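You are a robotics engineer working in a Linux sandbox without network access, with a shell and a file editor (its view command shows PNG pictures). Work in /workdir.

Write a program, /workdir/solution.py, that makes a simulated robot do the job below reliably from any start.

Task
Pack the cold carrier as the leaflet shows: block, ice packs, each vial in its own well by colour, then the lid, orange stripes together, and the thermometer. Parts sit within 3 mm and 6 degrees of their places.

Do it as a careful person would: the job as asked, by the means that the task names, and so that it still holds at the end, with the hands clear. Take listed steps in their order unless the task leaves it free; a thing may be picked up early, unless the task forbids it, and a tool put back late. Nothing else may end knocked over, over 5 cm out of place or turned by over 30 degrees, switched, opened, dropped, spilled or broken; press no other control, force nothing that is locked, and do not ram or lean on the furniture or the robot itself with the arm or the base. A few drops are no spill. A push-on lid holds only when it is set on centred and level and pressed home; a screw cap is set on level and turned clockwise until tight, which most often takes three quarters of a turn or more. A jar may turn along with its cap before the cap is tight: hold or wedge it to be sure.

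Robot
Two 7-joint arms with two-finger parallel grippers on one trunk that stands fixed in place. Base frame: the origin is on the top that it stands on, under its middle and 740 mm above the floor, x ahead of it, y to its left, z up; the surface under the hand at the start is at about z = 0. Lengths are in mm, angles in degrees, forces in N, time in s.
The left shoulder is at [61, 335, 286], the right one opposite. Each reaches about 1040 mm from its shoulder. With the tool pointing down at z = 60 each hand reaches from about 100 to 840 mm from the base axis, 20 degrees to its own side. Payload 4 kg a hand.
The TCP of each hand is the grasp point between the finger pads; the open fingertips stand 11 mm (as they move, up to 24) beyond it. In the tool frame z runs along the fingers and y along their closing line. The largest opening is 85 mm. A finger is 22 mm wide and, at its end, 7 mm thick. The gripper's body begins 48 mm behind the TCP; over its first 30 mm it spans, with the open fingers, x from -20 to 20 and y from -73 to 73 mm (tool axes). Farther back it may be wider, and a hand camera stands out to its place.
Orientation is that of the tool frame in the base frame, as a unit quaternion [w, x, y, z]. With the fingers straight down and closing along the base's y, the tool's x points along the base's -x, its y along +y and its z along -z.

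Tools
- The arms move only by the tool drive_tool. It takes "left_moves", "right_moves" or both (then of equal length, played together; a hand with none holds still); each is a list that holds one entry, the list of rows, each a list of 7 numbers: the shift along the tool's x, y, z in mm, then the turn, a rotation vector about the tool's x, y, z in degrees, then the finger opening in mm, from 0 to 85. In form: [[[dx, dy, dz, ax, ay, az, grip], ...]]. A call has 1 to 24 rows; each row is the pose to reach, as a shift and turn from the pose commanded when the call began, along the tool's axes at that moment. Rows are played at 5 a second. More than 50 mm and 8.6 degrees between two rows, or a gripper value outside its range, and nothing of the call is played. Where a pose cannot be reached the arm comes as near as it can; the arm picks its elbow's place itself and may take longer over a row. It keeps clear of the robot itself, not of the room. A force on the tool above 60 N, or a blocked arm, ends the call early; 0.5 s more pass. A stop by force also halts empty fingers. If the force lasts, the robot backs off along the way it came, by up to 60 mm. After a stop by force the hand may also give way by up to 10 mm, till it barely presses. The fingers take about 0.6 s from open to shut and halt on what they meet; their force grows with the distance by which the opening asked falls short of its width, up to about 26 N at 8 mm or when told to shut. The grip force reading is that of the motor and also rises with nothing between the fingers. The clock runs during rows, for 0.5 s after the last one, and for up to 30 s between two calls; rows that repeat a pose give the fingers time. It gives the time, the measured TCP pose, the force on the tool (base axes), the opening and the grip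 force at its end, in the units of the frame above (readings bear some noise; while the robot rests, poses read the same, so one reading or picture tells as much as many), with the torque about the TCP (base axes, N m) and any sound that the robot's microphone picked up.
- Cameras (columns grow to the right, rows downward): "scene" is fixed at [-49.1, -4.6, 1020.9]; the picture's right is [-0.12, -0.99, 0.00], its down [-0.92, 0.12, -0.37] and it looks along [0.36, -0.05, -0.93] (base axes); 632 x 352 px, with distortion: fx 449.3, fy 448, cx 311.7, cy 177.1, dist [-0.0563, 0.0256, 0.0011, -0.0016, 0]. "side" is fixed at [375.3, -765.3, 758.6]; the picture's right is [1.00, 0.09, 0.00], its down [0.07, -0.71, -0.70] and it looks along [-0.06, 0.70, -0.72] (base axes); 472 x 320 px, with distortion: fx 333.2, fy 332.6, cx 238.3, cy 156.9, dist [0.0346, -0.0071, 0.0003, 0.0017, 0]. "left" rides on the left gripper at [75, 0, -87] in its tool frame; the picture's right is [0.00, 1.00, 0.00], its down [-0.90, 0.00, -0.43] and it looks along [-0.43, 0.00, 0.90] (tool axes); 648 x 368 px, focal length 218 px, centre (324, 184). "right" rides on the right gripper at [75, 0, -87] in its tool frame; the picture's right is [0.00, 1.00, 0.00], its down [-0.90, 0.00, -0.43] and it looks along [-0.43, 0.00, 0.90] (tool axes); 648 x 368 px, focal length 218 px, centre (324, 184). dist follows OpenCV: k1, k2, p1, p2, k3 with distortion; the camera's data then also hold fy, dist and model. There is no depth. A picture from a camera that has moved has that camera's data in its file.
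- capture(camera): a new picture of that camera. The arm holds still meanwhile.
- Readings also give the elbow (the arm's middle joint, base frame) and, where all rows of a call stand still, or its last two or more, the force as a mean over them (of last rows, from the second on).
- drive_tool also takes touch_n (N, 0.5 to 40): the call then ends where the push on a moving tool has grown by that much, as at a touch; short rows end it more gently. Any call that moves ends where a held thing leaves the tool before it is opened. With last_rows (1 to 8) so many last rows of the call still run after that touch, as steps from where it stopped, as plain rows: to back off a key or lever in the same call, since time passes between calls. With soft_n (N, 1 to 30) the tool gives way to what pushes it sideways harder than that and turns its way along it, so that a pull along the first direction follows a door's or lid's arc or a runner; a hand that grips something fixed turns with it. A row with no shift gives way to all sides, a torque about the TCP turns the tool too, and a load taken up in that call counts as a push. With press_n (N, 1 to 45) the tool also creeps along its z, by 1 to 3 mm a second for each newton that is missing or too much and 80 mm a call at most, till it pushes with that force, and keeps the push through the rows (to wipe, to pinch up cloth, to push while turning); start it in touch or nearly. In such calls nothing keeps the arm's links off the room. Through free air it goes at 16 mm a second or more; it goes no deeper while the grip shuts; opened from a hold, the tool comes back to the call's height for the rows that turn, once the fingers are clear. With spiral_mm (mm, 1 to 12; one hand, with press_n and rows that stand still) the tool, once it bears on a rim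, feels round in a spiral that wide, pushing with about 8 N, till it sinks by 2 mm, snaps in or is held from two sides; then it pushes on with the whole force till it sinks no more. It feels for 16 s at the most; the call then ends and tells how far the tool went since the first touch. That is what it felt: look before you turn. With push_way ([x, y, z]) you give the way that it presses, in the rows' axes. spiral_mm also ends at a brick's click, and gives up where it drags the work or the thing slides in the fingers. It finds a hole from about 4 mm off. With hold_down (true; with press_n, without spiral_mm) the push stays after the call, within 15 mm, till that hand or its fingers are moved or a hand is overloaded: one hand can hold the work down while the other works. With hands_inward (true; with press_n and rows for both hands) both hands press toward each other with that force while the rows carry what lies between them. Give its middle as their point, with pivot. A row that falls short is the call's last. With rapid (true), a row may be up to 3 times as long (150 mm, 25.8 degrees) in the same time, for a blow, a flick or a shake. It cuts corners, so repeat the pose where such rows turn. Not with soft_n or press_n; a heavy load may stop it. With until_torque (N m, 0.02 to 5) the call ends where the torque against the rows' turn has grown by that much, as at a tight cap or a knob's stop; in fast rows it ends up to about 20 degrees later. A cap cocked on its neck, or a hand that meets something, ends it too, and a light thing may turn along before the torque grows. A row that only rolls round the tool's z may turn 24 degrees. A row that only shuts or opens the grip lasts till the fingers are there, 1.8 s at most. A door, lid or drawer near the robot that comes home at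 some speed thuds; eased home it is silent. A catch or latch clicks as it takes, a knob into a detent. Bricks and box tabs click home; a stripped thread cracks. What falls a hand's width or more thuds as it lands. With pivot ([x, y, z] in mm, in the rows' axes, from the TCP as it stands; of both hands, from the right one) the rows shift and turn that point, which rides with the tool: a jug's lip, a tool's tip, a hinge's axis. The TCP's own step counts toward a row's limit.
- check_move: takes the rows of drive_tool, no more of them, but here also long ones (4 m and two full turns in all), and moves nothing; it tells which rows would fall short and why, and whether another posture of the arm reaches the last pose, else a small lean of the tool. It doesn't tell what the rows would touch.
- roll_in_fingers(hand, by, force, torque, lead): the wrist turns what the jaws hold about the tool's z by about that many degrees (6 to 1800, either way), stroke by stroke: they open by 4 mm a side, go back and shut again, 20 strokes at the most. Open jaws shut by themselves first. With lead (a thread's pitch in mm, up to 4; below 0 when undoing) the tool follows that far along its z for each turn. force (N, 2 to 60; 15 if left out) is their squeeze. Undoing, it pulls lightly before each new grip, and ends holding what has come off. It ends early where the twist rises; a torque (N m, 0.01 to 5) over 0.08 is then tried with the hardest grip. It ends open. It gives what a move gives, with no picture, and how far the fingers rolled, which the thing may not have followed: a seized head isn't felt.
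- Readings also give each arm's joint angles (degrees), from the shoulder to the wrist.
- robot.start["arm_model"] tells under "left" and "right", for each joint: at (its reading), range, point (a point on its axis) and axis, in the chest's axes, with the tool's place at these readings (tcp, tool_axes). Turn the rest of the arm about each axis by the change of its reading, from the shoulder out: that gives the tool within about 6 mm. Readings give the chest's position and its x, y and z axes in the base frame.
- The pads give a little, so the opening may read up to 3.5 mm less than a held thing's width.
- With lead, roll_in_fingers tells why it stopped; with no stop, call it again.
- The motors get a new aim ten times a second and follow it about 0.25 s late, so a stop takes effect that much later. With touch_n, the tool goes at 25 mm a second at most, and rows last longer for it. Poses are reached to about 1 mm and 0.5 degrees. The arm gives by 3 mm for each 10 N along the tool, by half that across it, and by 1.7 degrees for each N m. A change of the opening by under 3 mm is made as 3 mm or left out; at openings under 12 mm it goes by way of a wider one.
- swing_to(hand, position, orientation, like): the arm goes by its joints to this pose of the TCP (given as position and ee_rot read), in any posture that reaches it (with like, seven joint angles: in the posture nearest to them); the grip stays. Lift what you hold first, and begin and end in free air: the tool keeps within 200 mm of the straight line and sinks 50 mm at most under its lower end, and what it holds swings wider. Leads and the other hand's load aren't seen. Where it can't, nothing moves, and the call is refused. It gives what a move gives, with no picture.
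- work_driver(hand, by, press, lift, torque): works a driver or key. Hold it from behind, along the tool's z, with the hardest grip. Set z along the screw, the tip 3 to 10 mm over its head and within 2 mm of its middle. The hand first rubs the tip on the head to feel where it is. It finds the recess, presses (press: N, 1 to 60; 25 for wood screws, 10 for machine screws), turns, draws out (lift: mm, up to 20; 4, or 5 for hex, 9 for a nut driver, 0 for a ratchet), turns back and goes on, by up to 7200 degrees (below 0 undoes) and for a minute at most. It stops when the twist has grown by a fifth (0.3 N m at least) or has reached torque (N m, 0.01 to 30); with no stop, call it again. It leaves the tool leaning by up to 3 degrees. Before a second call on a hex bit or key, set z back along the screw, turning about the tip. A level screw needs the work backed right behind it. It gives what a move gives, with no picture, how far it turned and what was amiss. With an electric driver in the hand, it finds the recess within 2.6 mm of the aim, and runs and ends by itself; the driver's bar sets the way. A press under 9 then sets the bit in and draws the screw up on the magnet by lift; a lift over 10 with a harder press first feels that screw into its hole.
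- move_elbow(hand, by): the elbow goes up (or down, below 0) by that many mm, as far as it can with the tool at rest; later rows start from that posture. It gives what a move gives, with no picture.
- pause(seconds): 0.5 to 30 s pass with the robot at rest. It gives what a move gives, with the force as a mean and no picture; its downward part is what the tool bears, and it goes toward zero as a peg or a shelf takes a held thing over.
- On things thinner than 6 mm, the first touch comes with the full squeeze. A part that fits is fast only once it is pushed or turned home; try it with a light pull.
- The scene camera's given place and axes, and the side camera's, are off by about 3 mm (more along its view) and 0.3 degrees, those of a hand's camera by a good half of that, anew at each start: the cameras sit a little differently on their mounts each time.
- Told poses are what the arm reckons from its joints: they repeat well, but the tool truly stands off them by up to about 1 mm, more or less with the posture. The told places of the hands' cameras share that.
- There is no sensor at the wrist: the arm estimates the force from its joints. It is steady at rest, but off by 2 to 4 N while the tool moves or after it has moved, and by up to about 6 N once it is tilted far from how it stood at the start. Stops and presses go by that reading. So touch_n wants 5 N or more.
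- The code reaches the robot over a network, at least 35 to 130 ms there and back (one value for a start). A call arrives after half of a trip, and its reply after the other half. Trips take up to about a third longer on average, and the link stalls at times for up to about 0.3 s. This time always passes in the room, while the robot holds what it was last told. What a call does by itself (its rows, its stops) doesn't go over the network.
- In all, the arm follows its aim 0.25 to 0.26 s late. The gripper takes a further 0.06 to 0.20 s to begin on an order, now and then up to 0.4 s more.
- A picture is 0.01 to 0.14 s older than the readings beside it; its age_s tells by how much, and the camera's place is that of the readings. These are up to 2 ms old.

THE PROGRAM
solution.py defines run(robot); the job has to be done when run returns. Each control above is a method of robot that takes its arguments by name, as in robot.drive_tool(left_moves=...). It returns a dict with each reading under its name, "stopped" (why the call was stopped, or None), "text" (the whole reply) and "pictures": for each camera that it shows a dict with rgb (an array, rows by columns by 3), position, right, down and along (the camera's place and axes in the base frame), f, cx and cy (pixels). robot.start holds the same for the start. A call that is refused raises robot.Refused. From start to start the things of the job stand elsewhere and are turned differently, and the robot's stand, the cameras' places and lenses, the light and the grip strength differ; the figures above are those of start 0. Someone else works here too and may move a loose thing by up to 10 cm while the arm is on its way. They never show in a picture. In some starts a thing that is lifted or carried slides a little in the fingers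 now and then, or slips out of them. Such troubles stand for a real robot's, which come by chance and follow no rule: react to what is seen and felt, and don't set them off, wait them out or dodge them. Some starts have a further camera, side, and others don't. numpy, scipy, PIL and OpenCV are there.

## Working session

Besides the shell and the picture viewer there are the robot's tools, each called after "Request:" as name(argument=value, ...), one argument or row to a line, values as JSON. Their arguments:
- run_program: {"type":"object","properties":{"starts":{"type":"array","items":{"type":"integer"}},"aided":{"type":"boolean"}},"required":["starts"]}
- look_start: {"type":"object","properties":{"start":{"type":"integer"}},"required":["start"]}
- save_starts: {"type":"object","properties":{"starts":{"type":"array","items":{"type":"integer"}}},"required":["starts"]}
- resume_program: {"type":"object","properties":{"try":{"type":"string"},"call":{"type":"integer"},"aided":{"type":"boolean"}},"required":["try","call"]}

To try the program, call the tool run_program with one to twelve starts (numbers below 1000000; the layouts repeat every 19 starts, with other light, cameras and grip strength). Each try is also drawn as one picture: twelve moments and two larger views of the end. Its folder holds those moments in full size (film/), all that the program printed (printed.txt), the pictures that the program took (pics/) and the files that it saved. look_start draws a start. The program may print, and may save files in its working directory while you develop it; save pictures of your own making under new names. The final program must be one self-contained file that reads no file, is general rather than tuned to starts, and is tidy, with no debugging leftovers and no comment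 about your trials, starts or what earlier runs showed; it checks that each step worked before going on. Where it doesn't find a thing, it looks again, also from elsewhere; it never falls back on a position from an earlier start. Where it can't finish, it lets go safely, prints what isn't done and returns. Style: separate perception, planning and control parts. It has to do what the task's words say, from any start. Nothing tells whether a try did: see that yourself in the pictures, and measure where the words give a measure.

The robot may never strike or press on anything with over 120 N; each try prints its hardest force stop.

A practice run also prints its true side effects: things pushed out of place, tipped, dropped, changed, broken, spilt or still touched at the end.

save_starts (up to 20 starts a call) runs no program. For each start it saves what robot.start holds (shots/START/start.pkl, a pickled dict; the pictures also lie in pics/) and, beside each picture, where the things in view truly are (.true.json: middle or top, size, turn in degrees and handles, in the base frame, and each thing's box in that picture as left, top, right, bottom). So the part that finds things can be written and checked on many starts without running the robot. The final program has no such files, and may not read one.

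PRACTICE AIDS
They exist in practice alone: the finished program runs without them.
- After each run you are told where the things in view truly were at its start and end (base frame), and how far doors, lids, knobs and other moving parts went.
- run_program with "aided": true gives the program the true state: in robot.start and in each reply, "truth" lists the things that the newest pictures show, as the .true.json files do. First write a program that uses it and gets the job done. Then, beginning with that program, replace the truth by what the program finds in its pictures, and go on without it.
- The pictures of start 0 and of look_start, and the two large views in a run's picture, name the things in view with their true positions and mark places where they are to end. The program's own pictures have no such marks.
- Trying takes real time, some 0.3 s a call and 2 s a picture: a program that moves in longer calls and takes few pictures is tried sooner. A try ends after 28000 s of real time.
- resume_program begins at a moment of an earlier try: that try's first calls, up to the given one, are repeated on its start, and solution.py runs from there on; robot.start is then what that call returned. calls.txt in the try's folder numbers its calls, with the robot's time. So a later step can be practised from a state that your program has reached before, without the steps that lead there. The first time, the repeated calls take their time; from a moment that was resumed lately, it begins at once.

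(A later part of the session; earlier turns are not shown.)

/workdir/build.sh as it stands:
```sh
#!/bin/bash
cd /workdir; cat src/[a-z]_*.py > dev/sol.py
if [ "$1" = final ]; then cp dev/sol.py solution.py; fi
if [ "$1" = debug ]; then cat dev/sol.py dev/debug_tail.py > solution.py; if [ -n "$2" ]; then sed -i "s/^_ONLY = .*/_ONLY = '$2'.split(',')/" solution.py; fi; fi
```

View /workdir/runs/032_start143/film/00_0s.png

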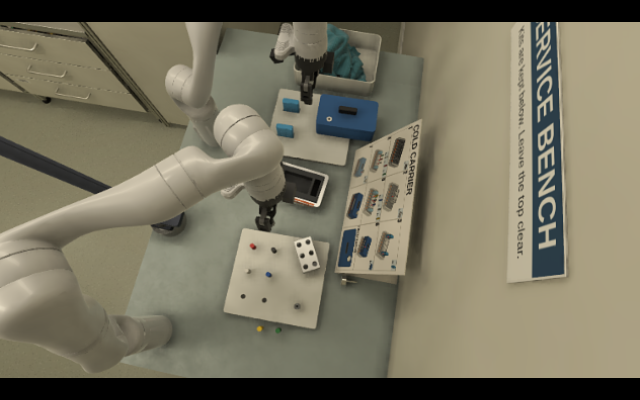

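```bash
cd /workdir; ./build.sh debug; cat src/c_perception.py
```

```text
# ======================================================================================
# Perception
# ======================================================================================

HUES = {"red": (0, 18), "orange": (-38, 16), "yellow": (-79, 16), "green": (-140, 22),
        "blue": (120, 16), "navy": (137, 12), "ice": (156, 10), "teal": (165, 14)}
SHADES = {"cream": (0, 0.25), "plain": (-0.5, -0.1), "dim": (0.2, -0.3), "dark": (-0.15, -0.5),
          "black": (-0.15, -0.5)}
CAMERA_MOUNT = shift(75.1, 0, -87.1) @ turn(y=-25.49) @ turn(z=90)


def fingertip(opening):
    """How far the fingertips stand beyond the TCP."""
    return np.sqrt(57.15 ** 2 - (opening / 2 - 5.8) ** 2) - 32.8


def finger_pieces(opening):
    """The corners of the convex pieces of both fingers, in the tool frame."""
    y, z = opening / 2, fingertip(opening)
    pad = [(11, y, z), (11, y + 7, z), (11, y + 8, z - 38), (11, y, z - 38)]
    links = [(12, y + 7, z - 19), (12, y + 12, z - 19), (13.5, y + 32, z - 52),
             (13.5, y / 2 + 54, -100), (19.5, 5, -88), (19.5, y + 1, z - 42)]
    return [np.vstack([np.multiply(piece, (x, side, 1)) for x in (-1, 1)])
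            for piece in (pad, links) for side in (-1, 1)]


def sample(image, uv, smooth=True):
    """The image's values at a two-dimensional array of places."""
    return cv2.remap(image, uv.astype(np.float32), None,
                     cv2.INTER_LINEAR if smooth else cv2.INTER_NEAREST)


class View:
    """A picture of a hand camera with the camera's pose, and what is derived from it."""

    def __init__(self, picture, camera, opening):
        self.camera, self.eye = camera, camera[:3, 3]
        self.distance = self.eye[2]  # about how far away the things in it are
        self.focal = picture["f"]
        self.centre = np.array([picture["cx"], picture["cy"]]) - 0.5
        self.rgb = picture["rgb"].astype(np.float32)
        red, green, blue = np.moveaxis(self.rgb, -1, 0)
        self.channels = np.dstack([0.3 * red + 0.59 * green + 0.11 * blue,
                                   1.5 * (red - green), 0.75 * (red + green) - 1.5 * blue])
        self.channels[..., 1:] = cv2.GaussianBlur(self.channels[..., 1:], (0, 0), 0.6)
        self.clear = self._clear_of_gripper(opening)
        self.glare = self.rgb.max(axis=2) > 250  # where colours are bleached
        self.edges, self.noise = self._find_edges()
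        self.chroma, self.light = self._find_tones()
        self.maps, self.spreads = {}, {}

    def _clear_of_gripper(self, opening):
        clear = np.ones(self.rgb.shape[:2], np.uint8)
        for piece in finger_pieces(opening):
            uv = self.pixels(carry(inv(CAMERA_MOUNT), piece))
            cv2.fillConvexPoly(clear, cv2.convexHull(np.round(uv).astype(np.int32)), 0)
        clear[int(self.centre[1] + 0.64 * self.focal):] = 0
        return cv2.erode(clear, np.ones((5, 5)), borderValue=0)

    def _find_edges(self):
        """Thin edges as vectors of their doubled angle, and the slope that the grain causes."""
        smooth = cv2.GaussianBlur(self.channels, (0, 0), 0.8)
        dx, dy = (cv2.Sobel(smooth, cv2.CV_32F, *order, scale=1 / 8) for order in ((1, 0), (0, 1)))
        doubled = (dx * dx - dy * dy).sum(axis=2) + 2j * (dx * dy).sum(axis=2)
        slope, angle = np.sqrt(np.abs(doubled)), np.angle(doubled)
        noise = max(1.5, 2.0 * float(np.median(slope[self.clear > 0])))
        grid = np.dstack(np.indices(slope.shape)[::-1])
        across = np.dstack([np.cos(angle / 2), np.sin(angle / 2)])
        near, far = ([sample(slope, grid + side * step * across) for side in (-1, 1)]
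                     for step in (1.0, 3.0))
        ridge = (slope - np.minimum(*far)).clip(0) * (slope >= np.maximum(*near)) * self.clear
        weight = ridge ** 2 / (ridge ** 2 + noise ** 2)
        return np.dstack([weight * np.cos(angle), weight * np.sin(angle)]), noise

    def spread_edges(self, blur):
        """The edges, widened so that a line that passes nearby still meets them."""
        if blur not in self.spreads:
            spread = cv2.GaussianBlur(self.edges, (0, 0), blur) * (2.5 * blur)
            self.spreads[blur] = spread / np.maximum(norm(spread, axis=2, keepdims=True), 1)
        return self.spreads[blur]

    def _find_tones(self):
        """Each pixel's colour, as a complex number, and its lightness, against those of grey."""
        logs = np.log(cv2.GaussianBlur(self.rgb, (0, 0), 0.6) + 5)
        chroma = (logs[..., 0] - logs[..., 1]) + 1j * (logs[..., 2] - logs[..., 1])
        grey = (np.abs(chroma + 0.12j) < 0.2) & (self.clear > 0)
        grey |= not grey.any()
        cast = np.median(chroma[grey].real) + 1j * np.median(chroma[grey].imag)
        light = logs[..., 1] - np.median(logs[..., 1][grey]) + 0.25 * self.glare
        return chroma - cast, light.astype(np.float32)

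    def likeness(self, colour):
        """How much each pixel has that colour, from 0 to 1, whatever the light is like."""
        if colour not in self.maps:
            vivid = np.clip((np.abs(self.chroma) - 0.14) / 0.16, 0, 1)
            if colour in HUES:
                hue, width = HUES[colour]
                off = wrap(np.angle(self.chroma, deg=True) - hue) / (width + 20 * self.glare)
                like = vivid * np.exp(-0.5 * off ** 2)
            else:
                start, full = SHADES[colour]
                like = (1 - vivid) * np.clip((self.light - start) / (full - start), 0, 1)
            self.maps[colour] = like.astype(np.float32)
        return self.maps[colour]

    def from_tool(self, tool):
        """A copy of the view that is told in the frame of the tool, to look at its load."""
        view = copy.copy(self)
        view.camera = inv(tool) @ self.camera
        view.eye, view.distance = view.camera[:3, 3], 160
        return view

    def past(self, load):
        """A copy of the view with the part masked out that a thing in the hand covers."""
        kept = np.ones_like(self.clear)
        for solid in load.shape.solids:
            uv = self.pixels(carry(inv(self.camera) @ load.pose, solid.surface(12)))
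            cv2.fillConvexPoly(kept, cv2.convexHull(np.round(uv).astype(np.int32)), 0)
        view = copy.copy(self)
        view.clear = self.clear * cv2.erode(kept, np.ones((7, 7)))
        view.edges, view.spreads = self.edges * view.clear[..., None], {}
        return view

    def without(self, things):
        """A copy of the view that lacks the edges which these things account for."""
        kept = np.ones_like(self.clear)
        for thing in things:
            outline = Outline.of(thing.shape, 2.0)
            points, _, uv, _, length = (a[0] for a in outline.project(self, thing.pose[None]))
            shown = (length > 0) & (outline.large | (thing.shape.reach < 30))
            shown[shown] = ~outline.hidden(self, thing.pose, points[shown], [])
            columns, rows = np.round(uv[shown]).astype(int).T
            kept[rows, columns] = 0
            if thing.shape is LEAFLET:
                face = carry(inv(self.camera) @ thing.pose, LEAFLET.marks[0][0].surface(30))
                if (face[:, 2] > 20).any():
                    corners = np.round(self.pixels(face[face[:, 2] > 20])).astype(np.int32)
                    cv2.fillConvexPoly(kept, cv2.convexHull(corners), 0)
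        view = copy.copy(self)
        view.edges, view.spreads = self.edges * cv2.erode(kept, np.ones((5, 5)))[..., None], {}
        return view

    def colours(self, image, points):
        """The values of an image of this view at points of the base frame."""
        uv = self.pixels(carry(inv(self.camera), points))
        return np.concatenate([sample(image, uv[None, first:first + 30000])[0]
                               for first in range(0, len(uv), 30000)])

    def pixels(self, points):
        """Where points of the camera's frame lie in the picture."""
        return points[..., :2] / np.maximum(points[..., 2:], 1) * self.focal + self.centre

    def shows(self, points):
        """Whether points of the base frame lie in the picture, clear of the gripper."""
        uv = self.pixels(carry(inv(self.camera), np.reshape(points, (-1, 3))))
        column, row = np.round(uv).astype(int).T
        rows, columns = self.clear.shape
        return self.clear[row.clip(0, rows - 1), column.clip(0, columns - 1)] > 0

    def is_near(self, points, shape):
        """Whether a shape at each of the points is near enough to be worth looking for."""
        return norm(points - self.eye, axis=1) < 1.35 * self.distance + shape.reach

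    def hidden(self, points, things):
        """Whether one of the things stands in front of each point of the base frame."""
        hidden = np.zeros(points.shape[:-1], bool)
        for thing in things:
            back = inv(thing.pose)
            own, eye = carry(back, points), carry(back, self.eye)
            for solid in thing.shape.solids:
                hidden |= solid.hides(own, eye, 0.5 if solid.top > 20 else -0.5)
        return hidden


class Outline:
    """Points along all the edges that a shape may show."""

    def __init__(self, shape, spacing):
        self.shape = shape
        solids = [] if shape.marks_only else shape.solids
        rings = [(solid, height, face, 1, 0) for solid in solids
                 for height, face in ((solid.top, 1), (solid.bottom, -1))
                 if solid.half[:2].max() > spacing / 2 and height not in shape.seams]
        rings += [(mark, mark.top, 1, 0, darker) for mark, darker in shape.marks]
        rows = [[x, y, height, -ny, nx, 0, nx * sided, ny * sided, face, length, darker,
                 prism.bevel, prism.half.max() > 20]
                for prism, height, face, sided, darker in rings
                for (x, y), (nx, ny), length in zip(*prism.ring(spacing))]
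        self.flanks = []
        for solid, side in itertools.product(solids, (-1, 1)):
            count = int(np.ceil(2 * solid.half[2] / spacing))
            length = 2 * (solid.half[2] - solid.bevel) / count
            self.flanks.append((solid, side, slice(len(rows), len(rows) + count)))
            rows += [[0, 0, solid.bottom + solid.bevel + (k + 0.5) * length, 0, 0, 1, 0, 0, 0,
                      length, 0, 0, solid.half.max() > 20] for k in range(count)]
        rows = np.array(rows, np.float32)
        self.points, self.tangents, self.sides = rows[:, :3], rows[:, 3:6], rows[:, 6:8]
        self.faces, self.lengths, self.darker, self.bevels = rows[:, 8:12].T
        self.large = rows[:, 12] > 0

    @classmethod
    def of(cls, shape, spacing):
        if spacing not in shape.outlines:
            shape.outlines[spacing] = cls(shape, spacing)
        return shape.outlines[spacing]

    def project(self, view, poses):
        """For a stack of poses: the points in the shape's frame and in the camera's, their
        pixels, the edges' directions there, and the length in pixels that each point shows."""
        local = (inv(view.camera) @ poses).astype(np.float32)
        eyes = -np.einsum("nij,ni->nj", local[:, :3, :3], local[:, :3, 3])
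        beside = eyes[:, :2] @ self.sides.T - (self.points[:, :2] * self.sides).sum(axis=1)
        over = (eyes[:, 2:] - self.points[:, 2]) * self.faces
        facing = (beside > 0) | (over > 0)
        points = np.tile(self.points, (len(poses), 1, 1))
        if self.bevels.any():
            slant = np.arctan2(np.abs(over) * (beside * over < 0), np.abs(beside))
            points[..., :2] += (self.bevels * (np.sin(slant) - 1))[..., None] * self.sides
            points[..., 2] += self.bevels * (np.cos(slant) - 1) * self.faces
        for solid, side, span in self.flanks:
            place, outside = solid.flank(eyes, side)
            points[:, span, :2], facing[:, span] = place[:, None], outside[:, None]
        seen = carry(local, points)
        depth = np.maximum(seen[..., 2:], 1)
        rays = seen[..., :2] / depth
        tangents = self.tangents @ local[:, :3, :3].transpose(0, 2, 1)
        along = (tangents[..., :2] - rays * tangents[..., 2:]) * (view.focal / depth)
        scale = np.hypot(along[..., 0], along[..., 1]) + 1e-6
        uv = rays * view.focal + view.centre.astype(np.float32)
        length = facing * sample(view.clear, uv, smooth=False) * scale * self.lengths
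        return points, seen, uv, along / scale[..., None], length

    def hidden(self, view, pose, points, others):
        """Which of the points the shape's own body or other things hide."""
        eye = carry(inv(pose), view.eye)
        hidden = view.hidden(carry(pose, points), others)
        for solid in self.shape.solids:
            hidden |= solid.hides(points, eye, -1.2)
        return hidden


def in_sight(shape, poses, view):
    """The indices of the poses that the view shows from nearby, in handy portions."""
    middles = carry(poses, shape.middle[None])[:, 0]
    shown = view.shows(middles) | (shape.reach > 80)
    chosen = np.flatnonzero(shown & view.is_near(middles, shape))
    return [chosen[first:first + 2000] for first in range(0, len(chosen), 2000)]


def rate_places(shape, places, views):
    """A quick measure of how many of the views show any edges round each place."""
    sums = np.zeros((2, len(places)))
    for view in views:
        blur = 0.5 * shape.reach * view.focal / view.distance
        clear_edges = (norm(view.edges, axis=2) > 0.55).astype(np.float32)
        busy = np.minimum(cv2.GaussianBlur(clear_edges, (0, 0), blur) * blur / 0.5, 1)
        shown = view.shows(places) & view.is_near(places, shape)
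        if shown.any():
            sums[:, shown] += [view.colours(busy, places[shown]), np.ones(shown.sum())]
    return sums[0] / (sums[1] + 0.3)


def rate_colours(shape, poses, views):
    """A quick measure of how well the views show the shape's colours at each pose."""
    sums = np.zeros((2, max(1, len(shape.patches)), len(poses)))
    for view in views if shape.patches else ():
        for part in in_sight(shape, poses, view):
            local = inv(view.camera) @ poses[part]
            for index, (colour, points) in enumerate(shape.patches):
                uv = view.pixels(carry(local, points))
                clear = sample(view.clear, uv, smooth=False)
                sums[0, index, part] += (sample(view.likeness(colour), uv) * clear).mean(axis=1)
                sums[1, index, part] += clear.mean(axis=1)
    return (sums[0] / (sums[1] + 0.3)).mean(axis=0)


def rate_edges(shape, poses, views, step):
    """A quick measure of how well the views show the shape's edges within a step of each pose."""
    outline = Outline.of(shape, max(9.0, round(shape.reach / 2.5)))
    matched, total = np.zeros((2, len(poses)))
    for view in views:
        blur = max(0.7, round(step * view.focal / view.distance * 0.8) / 2)
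        for part in in_sight(shape, poses, view):
            _, _, uv, along, length = outline.project(view, poses[part])
            matched[part] += (edge_match(view, blur, uv, along) * length).sum(axis=1)
            total[part] += length.sum(axis=1)
    return matched / (total + 2 * shape.reach)


def edge_match(view, blur, uv, along):
    """1 where the picture has an edge in that direction, -1 where one runs across it."""
    found = sample(view.spread_edges(blur), uv)
    x, y = along[..., 0], along[..., 1]
    return found[..., 0] * (y * y - x * x) - found[..., 1] * (2 * x * y)


def judge(shape, pose, views, others, held=False):
    """The share of the shape's visible edges and colours that the views bear out, and the
    length of those edges in pixels. Edges that fall on each other count once, and those across
    the main direction count apart, since a long line alone proves little. Of a held thing, those
    from finger to finger count most, and shades of grey not at all, since it is in the hand's
    shadow."""
    outline = Outline.of(shape, 2.0 if shape.reach < 50 else 5.0)
    patches = [patch for patch in shape.patches if patch[0] in HUES or not held]
    matched, total = np.zeros((2, 2))
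    colours = np.zeros((len(patches), 2))
    for view in views:
        points, _, uv, along, length = outline.project(view, pose[None])
        if not length.any():
            continue
        length = length[0] * ~outline.hidden(view, pose, points[0], others)
        cell = np.unique(np.round(uv[0] / 3) @ [1, 1j], return_inverse=True)[1]
        length *= np.minimum(1, np.maximum(length, 4.5) / (np.bincount(cell, length)[cell] + 1e-6))
        doubled = (along[0] @ [1, 1j]) ** 2
        lengthwise = doubled.real < 0.5 if held else (doubled * np.conj(doubled @ length)).real > 0
        groups = np.array([lengthwise, ~lengthwise]) * length
        matched += groups @ edge_match(view, 0.9, uv, along)[0]
        total += groups.sum(axis=1)
        for sums, (colour, points) in zip(colours, patches):
            points = carry(pose, points)
            shown = view.shows(points) & ~view.hidden(points, others)
            sums += view.colours(view.likeness(colour), points) @ shown, shown.sum()
    colour = np.mean([like / count for like, count in colours if count] or [1.0])
    main, cross = matched / (total + shape.reach / 2)
    edges = 0.3 * main + 0.7 * cross if held else 0.6 * min(main, cross + 0.35) + 0.4 * cross
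    return edges, colour, total.sum()


def clutter(shape, pose, views):
    """The share of a shape's surroundings that is covered with edges."""
    ring = cylinder(2, 0, 0).ring(0.17)[1] @ np.eye(2, 3)
    rings = np.vstack([ring * (shape.reach + gap) for gap in (8, 14, 20, 26)])
    points = carry(pose, shape.middle) + rings
    edges = [view.colours(view.spread_edges(0.9), points)[view.shows(points)] for view in views]
    busy = norm(np.vstack(edges), axis=1) > 0.45
    return busy.sum() / (len(busy) + 1)


def exposure(shape, pose, views, others):
    """The largest share of a shape that one of the views shows."""
    skin = carry(pose, shape.skin)
    shown = [(view, skin[view.shows(skin)]) for view in views]
    return max([(~view.hidden(points, others)).sum() for view, points in shown if len(points)],
               default=0) / len(skin)


def find_steps(view, uv, normals, darker, reach):
    """The distance along each normal to the clearest step in colour, and its clearness."""
    offsets = np.arange(-reach - 2, reach + 2.01, 0.25)
    line = uv[:, None] + offsets[:, None] * normals[:, None]
    aside = normals[:, None, ::-1] * [0.7, -0.7]
    profile = (sample(view.channels, line + aside) + sample(view.channels, line - aside)) / 2
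    kernel = np.arange(-7, 8) * np.exp(-0.5 * (np.arange(-7, 8) / 2.4) ** 2)
    change = cv2.filter2D(profile, -1, kernel[None] * 4 / (kernel @ np.arange(-7, 8)))
    slope = norm(change, axis=2) * (change[..., 0] * darker[:, None] >= 0)
    before, here, after = slope[:, 7:-9], slope[:, 8:-8], slope[:, 9:-7]
    peaks = (here > before) & (here >= after)
    merit = np.sqrt(here) * np.exp(-(offsets[8:-8] / reach) ** 2) * peaks
    best = np.arange(len(uv)), merit.argmax(axis=1)
    before, here, after = before[best], here[best], after[best]
    fraction = 0.5 * (before - after) / np.minimum(before - 2 * here + after, -1e-6)
    clearness = (merit[best] > 0) * here ** 2 / (here ** 2 + (2 * view.noise) ** 2)
    return offsets[8:-8][best[1]] + 0.25 * fraction.clip(-1, 1), clearness


def fit(shape, guess, views, others, freedom, reaches=(4, 3, 2, 1.5, 1.5), pivot=None):
    """Moves a guessed pose till the shape's edges lie on those of the views.

    freedom tells how far the pivot, by default the shape's middle, may shift along, and the
    shape turn about, the axes of the views' frame.
    """
    outline = Outline.of(shape, 2.0 if shape.reach < 50 else 5.0)
    pivot = shape.middle if pivot is None else pivot
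    middle = carry(guess, pivot)
    stiffness = np.diag(1 / np.square(freedom, dtype=float))
    pose, change, hidden = guess, np.zeros(6), {}
    for reach in reaches:
        rows, misses, weights = [], [], []
        for view in views:
            points, seen, uv, along, length = (a[0] for a in outline.project(view, pose[None]))
            if not length.any():
                continue
            if view not in hidden or reach == reaches[2]:
                hidden[view] = outline.hidden(view, pose, points, others)
            use = (length > 0.2) & ~hidden[view]
            if not use.any():
                continue
            normals, seen = along[use, ::-1] * [-1, 1], seen[use]
            offset, clearness = find_steps(view, uv[use], normals, outline.darker[use], reach)
            depthwise = -(normals * seen[:, :2]).sum(axis=1) / seen[:, 2]
            pull = np.column_stack([normals, depthwise]) * view.focal / seen[:, 2:]
            pull = pull @ view.camera[:3, :3].T
            lever = (points[use] - pivot) @ pose[:3, :3].T
            rows.append(np.hstack([pull, np.radians(np.cross(lever, pull))]))
            misses.append(offset)
            weights.append(clearness * (length.clip(0, 3) * (1 + np.abs(outline.darker)))[use])
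        if not rows:
            break
        rows, misses, weights = np.vstack(rows), np.concatenate(misses), np.concatenate(weights)
        step = np.zeros(6)
        for scale in reach * np.array([0.6, 0.4, 0.25, 0.25]):
            weighted = rows.T * (weights / (1 + ((misses - rows @ step) / scale) ** 2) ** 2)
            step = np.linalg.solve(weighted @ rows + stiffness,
                                   weighted @ misses - stiffness @ change)
        change += step
        pose = shift(*(middle + change[:3])) @ turn(*change[3:]) @ shift(*-middle) @ guess
    return pose


def best_apart(poses, scores, count, spacing, shape):
    """The best poses, leaving out those that nearly repeat a better one."""
    order = np.argsort(-scores)[:40 * count]
    probes = carry(poses[order], shape.probes).reshape(len(order), -1)
    kept, open_ = [], np.ones(len(order), bool)
    while open_.any() and len(kept) < count:
        kept.append(open_.argmax())
        open_ &= np.abs(probes - probes[kept[-1]]).max(axis=1) > spacing
    return poses[order[kept]].astype(float), scores[order[kept]]


def search(shape, poses, views, step, freedom):
    """The likeliest poses of a shape, closed in on from a stack of poses that lie a step apart."""
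    colours = rate_colours(shape, poses, views)
    likely = colours >= (0.6 if shape.reach < 150 else 0.4) * colours.max()
    poses = poses[likely]
    scores = rate_edges(shape, poses, views, step) + 0.5 * colours[likely]
    dice = np.random.default_rng(0)
    loose = np.array(freedom) > 1
    beam, finalists = (90, 14) if shape.reach < 40 else (30, 5)
    while step > 1.2:
        poses, scores = best_apart(poses, scores, beam, 1.5 * step, shape)
        step, beam = step / 1.6, max(finalists, int(beam / 1.6))
        for _ in range(2):
            moves = dice.uniform(-1, 1, (len(poses), 24, 6)) * loose * step
            moves[:, 0] = 0
            turns = Rotation.from_rotvec(moves[..., 3:].reshape(-1, 3) / shape.reach).as_matrix()
            trials = np.repeat(poses, 24, axis=0)
            middles = carry(trials, shape.middle[None])[:, 0] + moves[..., :3].reshape(-1, 3)
            trials[:, :3, :3] = turns @ trials[:, :3, :3]
            trials[:, :3, 3] = middles - trials[:, :3, :3] @ shape.middle
            rated = (rate_edges(shape, trials, views, step)
                     + 0.5 * rate_colours(shape, trials, views)).reshape(-1, 24)
            poses = trials.reshape(-1, 24, 4, 4)[np.arange(len(poses)), rated.argmax(axis=1)]
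            scores = rated.max(axis=1)
    return best_apart(poses, scores, finalists, 4, shape)[0]


def stances(shape, tilts, step):
    """Poses of a shape that rests at the origin with one of the tilts, facing any way."""
    poses = []
    for lean in tilts:
        pose = turn(*lean)
        middle, low = carry(pose, shape.middle), carry(pose, shape.skin)[:, 2].min()
        pose = shift(-middle[0], -middle[1], -low * any(lean)) @ pose
        count = int(np.ceil(2 * np.pi * shape.reach / (1.5 * step)))
        if shape.round and lean[0] % 180 == 0:
            count = 1
        poses += [turn(z=360 * k / count) @ pose for k in range(count)]
    return np.array(poses)


def pad_edges():
    """Points on the edges of the open finger pads, in the camera's frame, and points a little
    farther along. Seen that way, each edge has its darker side on the left."""
    lines = [((7, 42.87, 11.45), (-7, 42.87, 11.45), 10),
             ((-11, 42.87, 4), (-11, 42.87, -23), 14),
             ((11, 44.25, -23), (11, 44.25, 4), 14),
             ((11, 49.5, -8), (11, 49.5, -23), 8),
             ((11, 48.5, -26.13), (11, 46, -26.13), 4)]
    points = np.vstack([np.linspace(*line) for line in lines])
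    ways = unit(np.vstack([[np.subtract(last, first)] * count for first, last, count in lines]))
    points, ways = np.vstack([points, points * [1, -1, 1]]), np.vstack([ways, ways * [-1, 1, -1]])
    return carry(inv(CAMERA_MOUNT), points), carry(inv(CAMERA_MOUNT), points + ways)


def calibrate(pictures):
    """How a hand camera truly sits in its told frame, from pictures of the open finger pads."""
    points, farther = pad_edges()
    usual = np.array([1.2, 1.2, 1.2, 0.1, 0.1, 0.1, 0.3])  # shift, turn, and bias of the edges

    def solve(view):
        def project(error):
            return view.pixels(carry(inv(shift(*error[:3]) @ turn(*error[3:6])), points))

        def misses(error):
            off = ((found - project(error)) * normals).sum(axis=1) - error[6]
            return np.append(np.sqrt(clearness) * off / 0.15, error / usual)

        normals = unit(view.pixels(farther) - view.pixels(points))[:, ::-1] * [-1, 1]
        shifts = spots(*[np.arange(-5, 5.1, 0.5)] * 2, np.arange(-8, 8.1))
        trials = view.pixels(points - shifts[:, None])
        steps = sample(view.light, trials + normals) - sample(view.light, trials - normals)
        error = np.append(shifts[steps.clip(-0.3, 0.3).sum(axis=1).argmax()], np.zeros(4))
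        for reach in (2.5, 2, 2):
            uv = project(error)
            offset, clearness = find_steps(view, uv, normals, np.ones(len(uv)), reach)
            found = uv + offset[:, None] * normals
            error = least_squares(misses, error, loss="soft_l1").x
        return error

    error = np.median([solve(View(picture, np.eye(4), 85)) for picture in pictures], axis=0)
    return shift(*error[:3]) @ turn(*error[3:6])
```

Request:
run_program(
  starts=[147,148,149,150,151,152],
  aided=true,
)

```text
start 147: the program ran to its end; ended at 523 s after 379 calls; force stops 0; side effects: none; picture: runs/033_start147/film.png
truly, at the start (base frame, mm): cold carrier base middle [189.0, 149.0, 26.0], turned 99.0 degrees; cold block middle [397.0, -82.0, 37.0], turned -76.0 degrees; cold carrier lid middle [347.0, 408.0, 63.0], turned -90.0 degrees; frozen vial middle [262.0, -33.0, 29.0], turned -90.0 degrees; frozen vial middle [262.0, -108.0, 29.0], turned -90.0 degrees; frozen vial middle [262.0, -183.0, 29.0], turned -90.0 degrees; frozen vial middle [197.0, -33.0, 29.0], turned -90.0 degrees; frozen vial middle [197.0, -108.0, 29.0], turned -90.0 degrees; frozen vial middle [76.0, -186.0, 25.0], turned 153.0 degrees; ice pack middle [207.0, 458.0, 37.0], turned -90.0 degrees; ice pack middle [207.0, 358.0, 37.0], turned -90.0 degrees; dial thermometer middle [362.0, -183.0, 28.0], turned -90.0 degrees; cold carrier leaflet middle [544.0, 150.0, 133.0], turned -90.0 degrees; ice pack board middle [287.0, 408.0, 8.0], turned -90.0 degrees; vial board middle [287.0, -108.0, 19.0], turned -90.0 degrees; teal t-shirt middle [304.0, 680.0, 49.0], its own corners (two of the hem, then the upper outer ends) [[313.0, 587.0, 10.0], [285.0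, 690.0, 7.0], [434.0, 599.0, 17.0], [244.0, 612.0, 6.0]], the middle of its top edge [336.0, 789.0, 10.0], 12% lying open
truly, at the end (base frame, mm): cold carrier base middle [189.0, 149.0, 26.0], turned 99.0 degrees; cold block middle [188.0, 149.0, 45.0], turned -81.0 degrees; cold carrier lid middle [189.0, 148.0, 89.0], turned 99.0 degrees; frozen vial middle [202.0, 152.0, 65.0], turned -71.0 degrees; frozen vial middle [197.0, 185.0, 65.0], turned -83.0 degrees; frozen vial middle [180.0, 113.0, 65.0], turned -77.0 degrees; frozen vial middle [175.0, 147.0, 65.0], turned -86.0 degrees; frozen vial middle [169.0, 181.0, 65.0], turned -77.0 degrees; frozen vial middle [208.0, 119.0, 65.0], turned 133.0 degrees; ice pack middle [177.0, 216.0, 49.0], turned -80.0 degrees; ice pack middle [200.0, 82.0, 49.0], turned -81.0 degrees; dial thermometer middle [146.0, 198.0, 102.0], turned 100.0 degrees; teal t-shirt middle [304.0, 680.0, 49.0], its own corners (two of the hem, then the upper outer ends) [[313.0, 587.0, 10.0], [285.0, 690.0, 7.0], [434.0, 599.0, 17.0], [244.0, 612.0, 6.0]], the middle of its top edge [336.0, 789.0, 10.0], 12% lying open; laundry basket middle [327.0, 688.0, 43.0], turned 0.0 degrees; ice pack board middle [287.0, 408.0, 8.0], turned -90.0 degrees
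The carrier is packed.
calls 379 time 523.4 cpu 80

start 148: the program ran to its end; ended at 494 s after 382 calls; force stops 0; side effects: none; picture: runs/033_start148/film.png
truly, at the start (base frame, mm): cold carrier base middle [359.0, -86.0, 26.0], turned -2.0 degrees; cold block middle [462.0, -268.0, 37.0], turned -90.0 degrees; cold carrier lid middle [447.0, 208.0, 63.0], turned -90.0 degrees; frozen vial middle [362.0, -233.0, 29.0], turned -90.0 degrees; frozen vial middle [362.0, -308.0, 29.0], turned -90.0 degrees; frozen vial middle [362.0, -383.0, 29.0], turned -90.0 degrees; frozen vial middle [297.0, -233.0, 29.0], turned -90.0 degrees; frozen vial middle [297.0, -308.0, 29.0], turned -90.0 degrees; frozen vial middle [362.0, -467.0, 25.0], turned 2.0 degrees; ice pack middle [307.0, 258.0, 37.0], turned -90.0 degrees; ice pack middle [307.0, 158.0, 37.0], turned -90.0 degrees; dial thermometer middle [462.0, -383.0, 28.0], turned -90.0 degrees; vial board middle [387.0, -308.0, 19.0], turned -90.0 degrees; cold carrier leaflet middle [643.0, -63.0, 133.0], turned -89.0 degrees; ice pack board middle [387.0, 208.0, 8.0], turned -90.0 degrees
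truly, at the end (base frame, mm): cold carrier base middle [359.0, -86.0, 26.0], turned -2.0 degrees; cold block middle [360.0, -86.0, 45.0], turned -2.0 degrees; cold carrier lid middle [360.0, -86.0, 89.0], turned -2.0 degrees; frozen vial middle [359.0, -99.0, 65.0], turned -67.0 degrees; frozen vial middle [393.0, -101.0, 65.0], turned -58.0 degrees; frozen vial middle [326.0, -70.0, 65.0], turned -50.0 degrees; frozen vial middle [361.0, -72.0, 65.0], turned -69.0 degrees; frozen vial middle [395.0, -74.0, 65.0], turned -67.0 degrees; frozen vial middle [325.0, -98.0, 65.0], turned 78.0 degrees; ice pack middle [427.0, -89.0, 49.0], turned 178.0 degrees; ice pack middle [291.0, -84.0, 49.0], turned 178.0 degrees; dial thermometer middle [417.0, -54.0, 102.0], turned -3.0 degrees; teal t-shirt middle [404.0, 480.0, 49.0], its own corners (two of the hem, then the upper outer ends) [[413.0, 387.0, 10.0], [385.0, 490.0, 7.0], [534.0, 399.0, 17.0], [344.0, 412.0, 6.0]], the middle of its top edge [436.0, 589.0, 10.0], 12% lying open; laundry basket middle [427.0, 488.0, 43.0], turned 0.0 degrees; vial board middle [387.0, -308.0, 19.0], turned -90.0 degrees
Trying again: the fingers didn't close on the lid.
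The carrier is packed.
calls 382 time 493.7 cpu 79

start 149: the program ran to its end; ended at 674 s after 464 calls; force stops 0; side effects: none; picture: runs/033_start149/film.png
truly, at the start (base frame, mm): cold carrier base middle [395.0, -67.0, 26.0], turned -4.0 degrees; cold block middle [468.0, -281.0, 37.0], turned -76.0 degrees; cold carrier lid middle [447.0, 208.0, 63.0], turned -90.0 degrees; frozen vial middle [353.0, -227.0, 29.0], turned -90.0 degrees; frozen vial middle [353.0, -302.0, 29.0], turned -90.0 degrees; frozen vial middle [353.0, -377.0, 29.0], turned -90.0 degrees; frozen vial middle [288.0, -227.0, 29.0], turned -90.0 degrees; frozen vial middle [288.0, -302.0, 29.0], turned -90.0 degrees; frozen vial middle [330.0, -447.0, 25.0], turned 141.0 degrees; ice pack middle [307.0, 258.0, 37.0], turned -90.0 degrees; ice pack middle [307.0, 158.0, 37.0], turned -90.0 degrees; dial thermometer middle [567.0, -433.0, 24.0], turned 55.0 degrees; vial board middle [378.0, -302.0, 19.0], turned -90.0 degrees; cold carrier leaflet middle [644.0, -50.0, 133.0], turned -90.0 degrees; ice pack board middle [387.0, 208.0, 8.0], turned -90.0 degrees
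truly, at the end (base frame, mm): cold carrier base middle [395.0, -67.0, 26.0], turned -4.0 degrees; cold block middle [396.0, -67.0, 45.0], turned -5.0 degrees; cold carrier lid middle [396.0, -66.0, 89.0], turned -4.0 degrees; frozen vial middle [395.0, -81.0, 65.0], turned -76.0 degrees; frozen vial middle [429.0, -84.0, 65.0], turned -98.0 degrees; frozen vial middle [364.0, -50.0, 65.0], turned -36.0 degrees; frozen vial middle [398.0, -53.0, 65.0], turned -83.0 degrees; frozen vial middle [431.0, -55.0, 65.0], turned -76.0 degrees; frozen vial middle [361.0, -77.0, 65.0], turned -147.0 degrees; ice pack middle [464.0, -71.0, 49.0], turned 176.0 degrees; ice pack middle [328.0, -62.0, 49.0], turned 175.0 degrees; dial thermometer middle [455.0, -37.0, 102.0], turned -5.0 degrees; teal t-shirt middle [404.0, 480.0, 49.0], its own corners (two of the hem, then the upper outer ends) [[413.0, 387.0, 10.0], [385.0, 490.0, 7.0], [534.0, 399.0, 17.0], [344.0, 412.0, 6.0]], the middle of its top edge [436.0, 589.0, 10.0], 12% lying open; laundry basket middle [427.0, 488.0, 43.0], turned 0.0 degrees; vial board middle [378.0, -302.0, 19.0], turned -90.0 degrees
Trying again: the second ice pack has slipped.
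Trying again: the blue vial has slipped.
The carrier is packed.
calls 464 time 673.9 cpu 138

start 150: the program ran to its end; ended at 551 s after 408 calls; force stops 0; side effects: none; picture: runs/033_start150/film.png
truly, at the start (base frame, mm): cold carrier base middle [201.0, -31.0, 26.0], turned -33.0 degrees; cold block middle [394.0, -275.0, 37.0], turned 95.0 degrees; cold carrier lid middle [325.0, 232.0, 63.0], turned -92.0 degrees; frozen vial middle [262.0, -233.0, 29.0], turned -90.0 degrees; frozen vial middle [262.0, -308.0, 29.0], turned -90.0 degrees; frozen vial middle [262.0, -383.0, 29.0], turned -90.0 degrees; frozen vial middle [197.0, -233.0, 29.0], turned -90.0 degrees; frozen vial middle [197.0, -308.0, 29.0], turned -90.0 degrees; frozen vial middle [220.0, -446.0, 25.0], turned -9.0 degrees; ice pack middle [206.0, 275.0, 37.0], turned -91.0 degrees; ice pack middle [204.0, 175.0, 37.0], turned -91.0 degrees; dial thermometer middle [362.0, -383.0, 28.0], turned -90.0 degrees; cold carrier leaflet middle [548.0, -65.0, 133.0], turned -90.0 degrees; vial board middle [287.0, -308.0, 19.0], turned -90.0 degrees; ice pack board middle [285.0, 223.0, 8.0], turned -91.0 degrees
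truly, at the end (base frame, mm): cold carrier base middle [201.0, -31.0, 26.0], turned -33.0 degrees; cold block middle [202.0, -31.0, 45.0], turned 147.0 degrees; cold carrier lid middle [202.0, -30.0, 89.0], turned -33.0 degrees; frozen vial middle [194.0, -42.0, 65.0], turned -67.0 degrees; frozen vial middle [223.0, -61.0, 65.0], turned -50.0 degrees; frozen vial middle [181.0, 0.0, 65.0], turned 2.0 degrees; frozen vial middle [209.0, -20.0, 65.0], turned -74.0 degrees; frozen vial middle [237.0, -38.0, 65.0], turned -72.0 degrees; frozen vial middle [166.0, -23.0, 65.0], turned 76.0 degrees; ice pack middle [259.0, -68.0, 49.0], turned -33.0 degrees; ice pack middle [144.0, 6.0, 49.0], turned 147.0 degrees; dial thermometer middle [267.0, -32.0, 102.0], turned -33.0 degrees; teal t-shirt middle [304.0, 480.0, 49.0], its own corners (two of the hem, then the upper outer ends) [[313.0, 387.0, 10.0], [285.0, 490.0, 7.0], [434.0, 399.0, 17.0], [244.0, 412.0, 6.0]], the middle of its top edge [336.0, 589.0, 10.0], 12% lying open; laundry basket middle [327.0, 488.0, 43.0], turned 0.0 degrees; vial board middle [287.0, -308.0, 19.0], turned -90.0 degrees
Trying again: the first ice pack has slipped.
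The carrier is packed.
calls 408 time 550.9 cpu 102

start 151: the program ran to its end; ended at 534 s after 394 calls; force stops 0; side effects: none; picture: runs/033_start151/film.png
truly, at the start (base frame, mm): cold carrier base middle [328.0, 190.0, 26.0], turned -175.0 degrees; cold block middle [436.0, 20.0, 37.0], turned 97.0 degrees; cold carrier lid middle [447.0, 408.0, 63.0], turned -90.0 degrees; frozen vial middle [362.0, -33.0, 29.0], turned -90.0 degrees; frozen vial middle [362.0, -108.0, 29.0], turned -90.0 degrees; frozen vial middle [362.0, -183.0, 29.0], turned -90.0 degrees; frozen vial middle [297.0, -33.0, 29.0], turned -90.0 degrees; frozen vial middle [297.0, -108.0, 29.0], turned -90.0 degrees; frozen vial middle [297.0, -183.0, 29.0], turned -90.0 degrees; ice pack middle [307.0, 458.0, 37.0], turned -90.0 degrees; ice pack middle [307.0, 358.0, 37.0], turned -90.0 degrees; dial thermometer middle [606.0, -153.0, 24.0], turned -62.0 degrees; vial board middle [387.0, -108.0, 19.0], turned -90.0 degrees; ice pack board middle [387.0, 408.0, 8.0], turned -90.0 degrees; cold carrier leaflet middle [644.0, 150.0, 133.0], turned -90.0 degrees; teal t-shirt middle [404.0, 680.0, 49.0], its own corners (two of the hem, then the upper outer ends) [[413.0, 587.0, 10.0], [385.0, 690.0, 7.0], [534.0, 599.0, 17.0], [344.0, 612.0, 6.0]], the middle of its top edge [436.0, 789.0, 10.0], 12% lying open
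truly, at the end (base frame, mm): cold carrier base middle [328.0, 190.0, 26.0], turned -175.0 degrees; cold block middle [328.0, 189.0, 45.0], turned -175.0 degrees; cold carrier lid middle [329.0, 189.0, 89.0], turned -175.0 degrees; frozen vial middle [327.0, 203.0, 65.0], turned -58.0 degrees; frozen vial middle [293.0, 200.0, 65.0], turned -77.0 degrees; frozen vial middle [364.0, 178.0, 65.0], turned -45.0 degrees; frozen vial middle [329.0, 175.0, 65.0], turned -72.0 degrees; ice pack middle [396.0, 195.0, 49.0], turned -175.0 degrees; ice pack middle [261.0, 184.0, 49.0], turned -175.0 degrees; dial thermometer middle [276.0, 151.0, 102.0], turned -175.0 degrees; teal t-shirt middle [404.0, 680.0, 49.0], its own corners (two of the hem, then the upper outer ends) [[413.0, 587.0, 10.0], [385.0, 690.0, 7.0], [534.0, 599.0, 17.0], [344.0, 612.0, 6.0]], the middle of its top edge [436.0, 789.0, 10.0], 12% lying open; laundry basket middle [427.0, 688.0, 43.0], turned 0.0 degrees; ice pack board middle [387.0, 408.0, 8.0], turned -90.0 degrees
The carrier is packed.
calls 394 time 534.1 cpu 98

start 152: the program ran to its end; ended at 475 s after 360 calls; force stops 0; side effects: none; picture: runs/033_start152/film.png
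truly, at the start (base frame, mm): cold carrier base middle [408.0, -63.0, 26.0], turned 1.0 degrees; cold block middle [458.0, -204.0, 37.0], turned 87.0 degrees; cold carrier lid middle [447.0, 208.0, 63.0], turned -90.0 degrees; frozen vial middle [362.0, -233.0, 29.0], turned -90.0 degrees; frozen vial middle [362.0, -308.0, 29.0], turned -90.0 degrees; frozen vial middle [337.0, -446.0, 25.0], turned 2.0 degrees; frozen vial middle [297.0, -233.0, 29.0], turned -90.0 degrees; frozen vial middle [240.0, -323.0, 25.0], turned 106.0 degrees; frozen vial middle [251.0, -446.0, 25.0], turned -2.0 degrees; ice pack middle [307.0, 258.0, 37.0], turned -90.0 degrees; ice pack middle [307.0, 158.0, 37.0], turned -90.0 degrees; dial thermometer middle [462.0, -383.0, 28.0], turned -90.0 degrees; vial board middle [387.0, -308.0, 19.0], turned -90.0 degrees; ice pack board middle [387.0, 208.0, 8.0], turned -90.0 degrees; cold carrier leaflet middle [644.0, -50.0, 133.0], turned -90.0 degrees; teal t-shirt middle [404.0, 480.0, 49.0], its own corners (two of the hem, then the upper outer ends) [[413.0, 387.0, 10.0], [385.0, 490.0, 7.0], [534.0, 399.0, 17.0], [344.0, 412.0, 6.0]], the middle of its top edge [436.0, 589.0, 10.0], 12% lying open
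truly, at the end (base frame, mm): cold carrier base middle [408.0, -63.0, 26.0], turned 1.0 degrees; cold block middle [409.0, -63.0, 45.0], turned 1.0 degrees; cold carrier lid middle [409.0, -62.0, 89.0], turned 1.0 degrees; frozen vial middle [409.0, -77.0, 65.0], turned -70.0 degrees; frozen vial middle [443.0, -77.0, 65.0], turned -48.0 degrees; frozen vial middle [374.0, -49.0, 65.0], turned 57.0 degrees; frozen vial middle [409.0, -49.0, 65.0], turned -75.0 degrees; frozen vial middle [442.0, -49.0, 65.0], turned 136.0 degrees; frozen vial middle [375.0, -77.0, 65.0], turned 83.0 degrees; ice pack middle [477.0, -62.0, 49.0], turned -179.0 degrees; ice pack middle [340.0, -63.0, 49.0], turned -179.0 degrees; dial thermometer middle [464.0, -28.0, 102.0], turned 1.0 degrees; teal t-shirt middle [404.0, 480.0, 49.0], its own corners (two of the hem, then the upper outer ends) [[413.0, 387.0, 10.0], [385.0, 490.0, 7.0], [534.0, 399.0, 17.0], [344.0, 412.0, 6.0]], the middle of its top edge [436.0, 589.0, 10.0], 12% lying open; laundry basket middle [427.0, 488.0, 43.0], turned 0.0 degrees; vial board middle [387.0, -308.0, 19.0], turned -90.0 degrees
The carrier is packed.
calls 360 time 474.7 cpu 79
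```

```bash
cd /workdir; grep -c " ok " /tmp/mock1.txt; grep -B8 -A3 "\*\*" /tmp/mock1.txt | head -60; tail -2 /tmp/mock1.txt; pgrep -f mock.py; grep "Trying\|While" /tmp/mock1.txt | sed 's/first \|second //; s/[a-z]* vial/vial/; s/\[.*\]//' | sort | uniq -c | sort -rn | head -20; sed -n 1,200p dev/mock.py | grep -n "drop\|slip" | head -30
```

```text
75
76 0 seed 3 ok calls 270 rows 1881 pics 115 swings 1 10s
       Trying again: there is no place to look from.
77 1 seed 3 ok calls 266 rows 1846 pics 115 swings 0 41s
59 2 seed 4 ok calls 263 rows 1848 pics 107 swings 0 31s
60 3 seed 4 ok calls 276 rows 1961 pics 109 swings 0 31s
61 4 seed 4 ok calls 254 rows 1750 pics 105 swings 0 6s
62 5 seed 4 ok calls 238 rows 1562 pics 101 swings 0 7s
63 6 seed 4 ok calls 288 rows 2018 pics 121 swings 0 57s
64 7 seed 4 **FAIL the first ice pack won't go in calls 241 rows 1832 pics 125 swings 0 5s
       DROP first ice pack at [ 300. -124.    9.] t90
       first ice pack l c186 (260,0,24 l34 y45)>(414,-98,74 l54 y69)
       first ice pack l c186 (260,0,24 l34 y45)>(414,-98,74 l54 y69)
77 1 seed 5 ok calls 258 rows 1854 pics 105 swings 1 41s
       Trying again: the left hand has no way to [440. -40.  67.].
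      2        Trying again: the carrier is not to be seen.
      1        Trying again: there is no place to look from.
      1        Trying again: the left hand has no way to .
50:        elif W.drop(s): s.held=None; s._w=0
51:        if s.load and abs(s.width-s.grasp.width)>5: raise Mishap('the %s has slipped'%s.load.name)
94:    def drop(a):
101:    W.drop=drop; W.last=np.zeros(3)
108:    for l in ([o for o in W.odd if 'DROP' in o][-1:]+W.odd[-2:] if res!='ok' else [])+[o for o in out if 'slipped' not in o][:2]+W.notes[:1]: print('      ',l)
```

```bash
cd /workdir; cat dev/mock.py; grep -A5 "\*\*" /tmp/mock1.txt
```

```text
"""Kinematic dry run of the real Packer with perfect perception. mock.py [-v] [-d SEED..] starts"""
import sys; sys.path.insert(0,'/workdir/dev')
import pickle, time, sol
from sol import *
from p1 import load_scene, desc
VERB=False
class W: pass
class FakeView:
    def __init__(s,camera): s.camera=camera; s.eye=camera[:3,3]
    def from_tool(s,t): return s
    def past(s,l): return s
    def sees(s,p):
        c=carry(inv(s.camera),p); return c[2]>20 and abs(c[0]/c[2])<1.4 and -0.8<c[1]/c[2]<0.6 and c[2]<520
def say(*a):
    if VERB: print('   ',*a)
def note(*a): W.notes.append(' '.join(map(str,a))); say('NOTE',*a)
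def rest_z(name,pose):
    T=W.true.things[name]; skin=carry(pose,T.shape.skin); keep=T.pose; T.pose=None
    g=W.true.ground(skin,T); T.pose=keep
    return (skin[:,2]-g).min()
class MockArm(Arm):
    def __init__(s,robot,hand):
        s.hand=hand; s.aim=s._pose=tool_pose((440,np.sign(SHOULDERS[hand][1])*330,310),0 if False else 100); s.order=85; s._w=85; s.load=s.grasp=None; s.lens=np.eye(4); s.reading={'stopped':None}; s.held=None
    pose=property(lambda s:s._pose); width=property(lambda s:s._w)
    def can_follow(s,path): return can_pass(s.hand,[s.aim]+path)
    def swing(s,pose): s.aim=s._pose=pose; W.swings+=1
    def _drive(s,poses,**o):
        W.calls+=1; W.rows+=len(poses); assert len(poses)<=24,len(poses)
        for a,b in zip([s.aim]+poses,poses):
            d,an=apart(a,b); assert d<50 and an<8.6,(d,an)
        if not can_pass(s.hand,[s.aim]+poses): note('unreachable',desc(poses[-1]))
        s.reading={'stopped':None}; end=poses[-1]
        if s.held and 'touch_n' in o:
            n,rel=s.held; p=end@rel; seat=W.true.seat(n); T=W.true.things[n]
            m=carry(p,T.shape.middle); ms=carry(seat,T.shape.middle)
            gap=m[2]-ms[2] if norm((m-ms)[:2])<3 else rest_z(n,p)
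            if gap<0: end=raised(end,-gap); s.reading={'stopped':'touch'}; poses=[q for q in poses if q[2,3]>end[2,3]]+[end]
        obs=[t for t in W.true.known() if not(s.held and t.name==s.held[0])]
        g=clearance(poses,max(s._w,10),obs+[STAND])
        if g<-2.0: note('hand hits %.1f'%g,desc(end))
        s._pose=s.aim=end
        if s.held and s.order>0:
            n,rel=s.held; s.held=None; W.true.things[n].pose=end@rel
        if not s.held:
            s._w=min(s.order,85)
            if s.order==0:
                n,tr=W.tr; t=W.true.things[n]
                if t.pose is not None and norm(t.middle-carry(end@inv(tr.grasp.approach),t.shape.middle))<3: s.held=(n,inv(tr.grasp.pose)); s._w=tr.grasp.width
                if s.held: W.true.things[s.held[0]].pose=None; W.since=0; W.last=end[:3,3]
        elif W.drop(s): s.held=None; s._w=0
        if s.load and abs(s.width-s.grasp.width)>5: raise Mishap('the %s has slipped'%s.load.name)
        return not s.reading['stopped']
    def take_picture(s): W.pics+=1; return None,s._pose@CAMERA_MOUNT,s._pose
    def look(s): W.pics+=1; return FakeView(s._pose@CAMERA_MOUNT),s._pose
def find(self,thing,views,area,hints=()):
    T=W.true.things.get(thing.name,W.true.things['base'])
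    if T.pose is None or not any(v.sees(T.middle) for v in views): return False
    m=T.middle
    if not(area and area[0]<=m[0]<=area[1] and area[2]<=m[1]<=area[3]) and not any(norm(carry(h,T.shape.middle)-m)<5 for h in hints): return False
    thing.pose=T.pose.copy(); thing.doubtful=False; thing.turn_known=thing.shape is THERMOMETER and tilt(T.pose)<60; return True
Scene.find=find; Scene.review=lambda *a:None; Scene.refine_block=lambda *a:None
sol.measure_load=lambda load,*a:load.pose; sol.read_dial=lambda *a:None; sol.Arm=MockArm
def survey(self):
    for h in SURVEY:
        a=self.use(h); self.straighten(a)
        for p in SURVEY[h]: self.move(a,tool_pose((*p,300)))
    for n,t in W.true.things.items():
        if t.pose is None: continue
        s=self.scene.things[n]; s.pose=t.pose.copy(); s.shape=t.shape; s.turn_known=False
    self.scene.holes=list(W.true.holes)
Packer.first_survey=survey
_pick=Packer.pick
def pick(self,arm,thing,tr):
    W.tr=thing.name,tr
    if tr.cost>60: W.odd.append('%s %s c%d %s>%s'%(thing.name,arm.hand[0],tr.cost,desc(tr.pick),desc(tr.place)))
    say('pick',thing.name,arm.hand,'c%d'%tr.cost,desc(tr.pick),desc(tr.place)); _pick(self,arm,thing,tr)
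Packer.pick=pick
def random_pose(name,near,rng,reach,tilts=None):
    T=W.true.things[name]; keep=T.pose; T.pose=None
    for _ in range(300):
        xy=near[:2]+rng.uniform(-reach,reach,2)
        if norm(xy-near[:2])>reach or xy[0]<90: continue
        if tilts is None: p=shift(*(xy-near[:2]),0)@keep
        else: p=shift(*xy,0)@turn(z=rng.uniform(0,360))@stances(T.shape,[tilts[rng.integers(len(tilts))]],50)[0]
        p=raised(p,-rest_z(name,p)); skin=carry(p,T.shape.skin); g=W.true.ground(skin,T)
        if np.ptp(g)>0 or g.max()>20: continue
        gap=min(min(so.distance(carry(inv(o.pose),skin)).min() for so in o.shape.solids if so is not BOARD.solids[0]) for o in W.true.known()+[STAND] if o.shape is not BOARD)
        if gap>2: T.pose=keep; return p
    T.pose=keep; return None
FALL={BLOCK:[(0,0),(0,0),(90,0),(180,0)],ICE_PACK:[(0,90),(0,90),(90,0)],LID:[(0,0)],THERMOMETER:[(90,0),(180,0)]}
def trial(s,seed):
    W.true=load_scene(s); W.notes=[]; W.odd=[]; W.calls=W.rows=W.pics=W.swings=0; W.since=0
    rng=np.random.default_rng(seed*100+s); victims=list(rng.choice(list(STEPS),2,replace=False)) if seed else []
    def drop(a):
        W.since+=1; n=a.held[0]
        if n in victims and W.since>=1 and a._pose[2,3]>120:
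            T=W.true.things[n]; p=random_pose(n,a._pose[:3,3]*[1,1,0]+(a._pose[:3,3]-W.last)*-(1 if rng.uniform()<.7 else rng.uniform(0,1)),rng,80,FALL.get(T.shape,[(90,0)]))
            if p is not None:
                victims.remove(n); T.pose=p; W.odd.append('DROP %s at %s t%d'%(n,T.middle.round(),tilt(p))); say(W.odd[-1]); return True
        W.last=a._pose[:3,3]
    W.drop=drop; W.last=np.zeros(3)
    P=Packer(None); out=[]; sol.print=lambda *a:(out.append(a[0]),say(a[0])); t=time.time()
    try: P.pack(); res='ok'
    except (Mishap,Unfinished) as e: res='**FAIL %s'%e
    P.leave()
    if res=='ok' and not all(W.true.is_seated(n) for n in STEPS): res='**NOT SEATED'
    print(s,s%19,'seed',seed,res,'calls',W.calls,'rows',W.rows,'pics',W.pics,'swings',W.swings-2,'%.0fs'%(time.time()-t))
    for l in ([o for o in W.odd if 'DROP' in o][-1:]+W.odd[-2:] if res!='ok' else [])+[o for o in out if 'slipped' not in o][:2]+W.notes[:1]: print('      ',l)
    sys.stdout.flush()
if __name__=='__main__':
    a=sys.argv[1:]; VERB='-v' in a; a=[x for x in a if x!='-v']
    for seed in eval(a[0]):
        for s in eval(a[1]): trial(s,seed)
64 7 seed 4 **FAIL the first ice pack won't go in calls 241 rows 1832 pics 125 swings 0 5s
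       DROP first ice pack at [ 300. -124.    9.] t90
       first ice pack l c186 (260,0,24 l34 y45)>(414,-98,74 l54 y69)
       first ice pack l c186 (260,0,24 l34 y45)>(414,-98,74 l54 y69)
       Trying again: the carrier is not to be seen.
       Trying again: the carrier is not to be seen.
```

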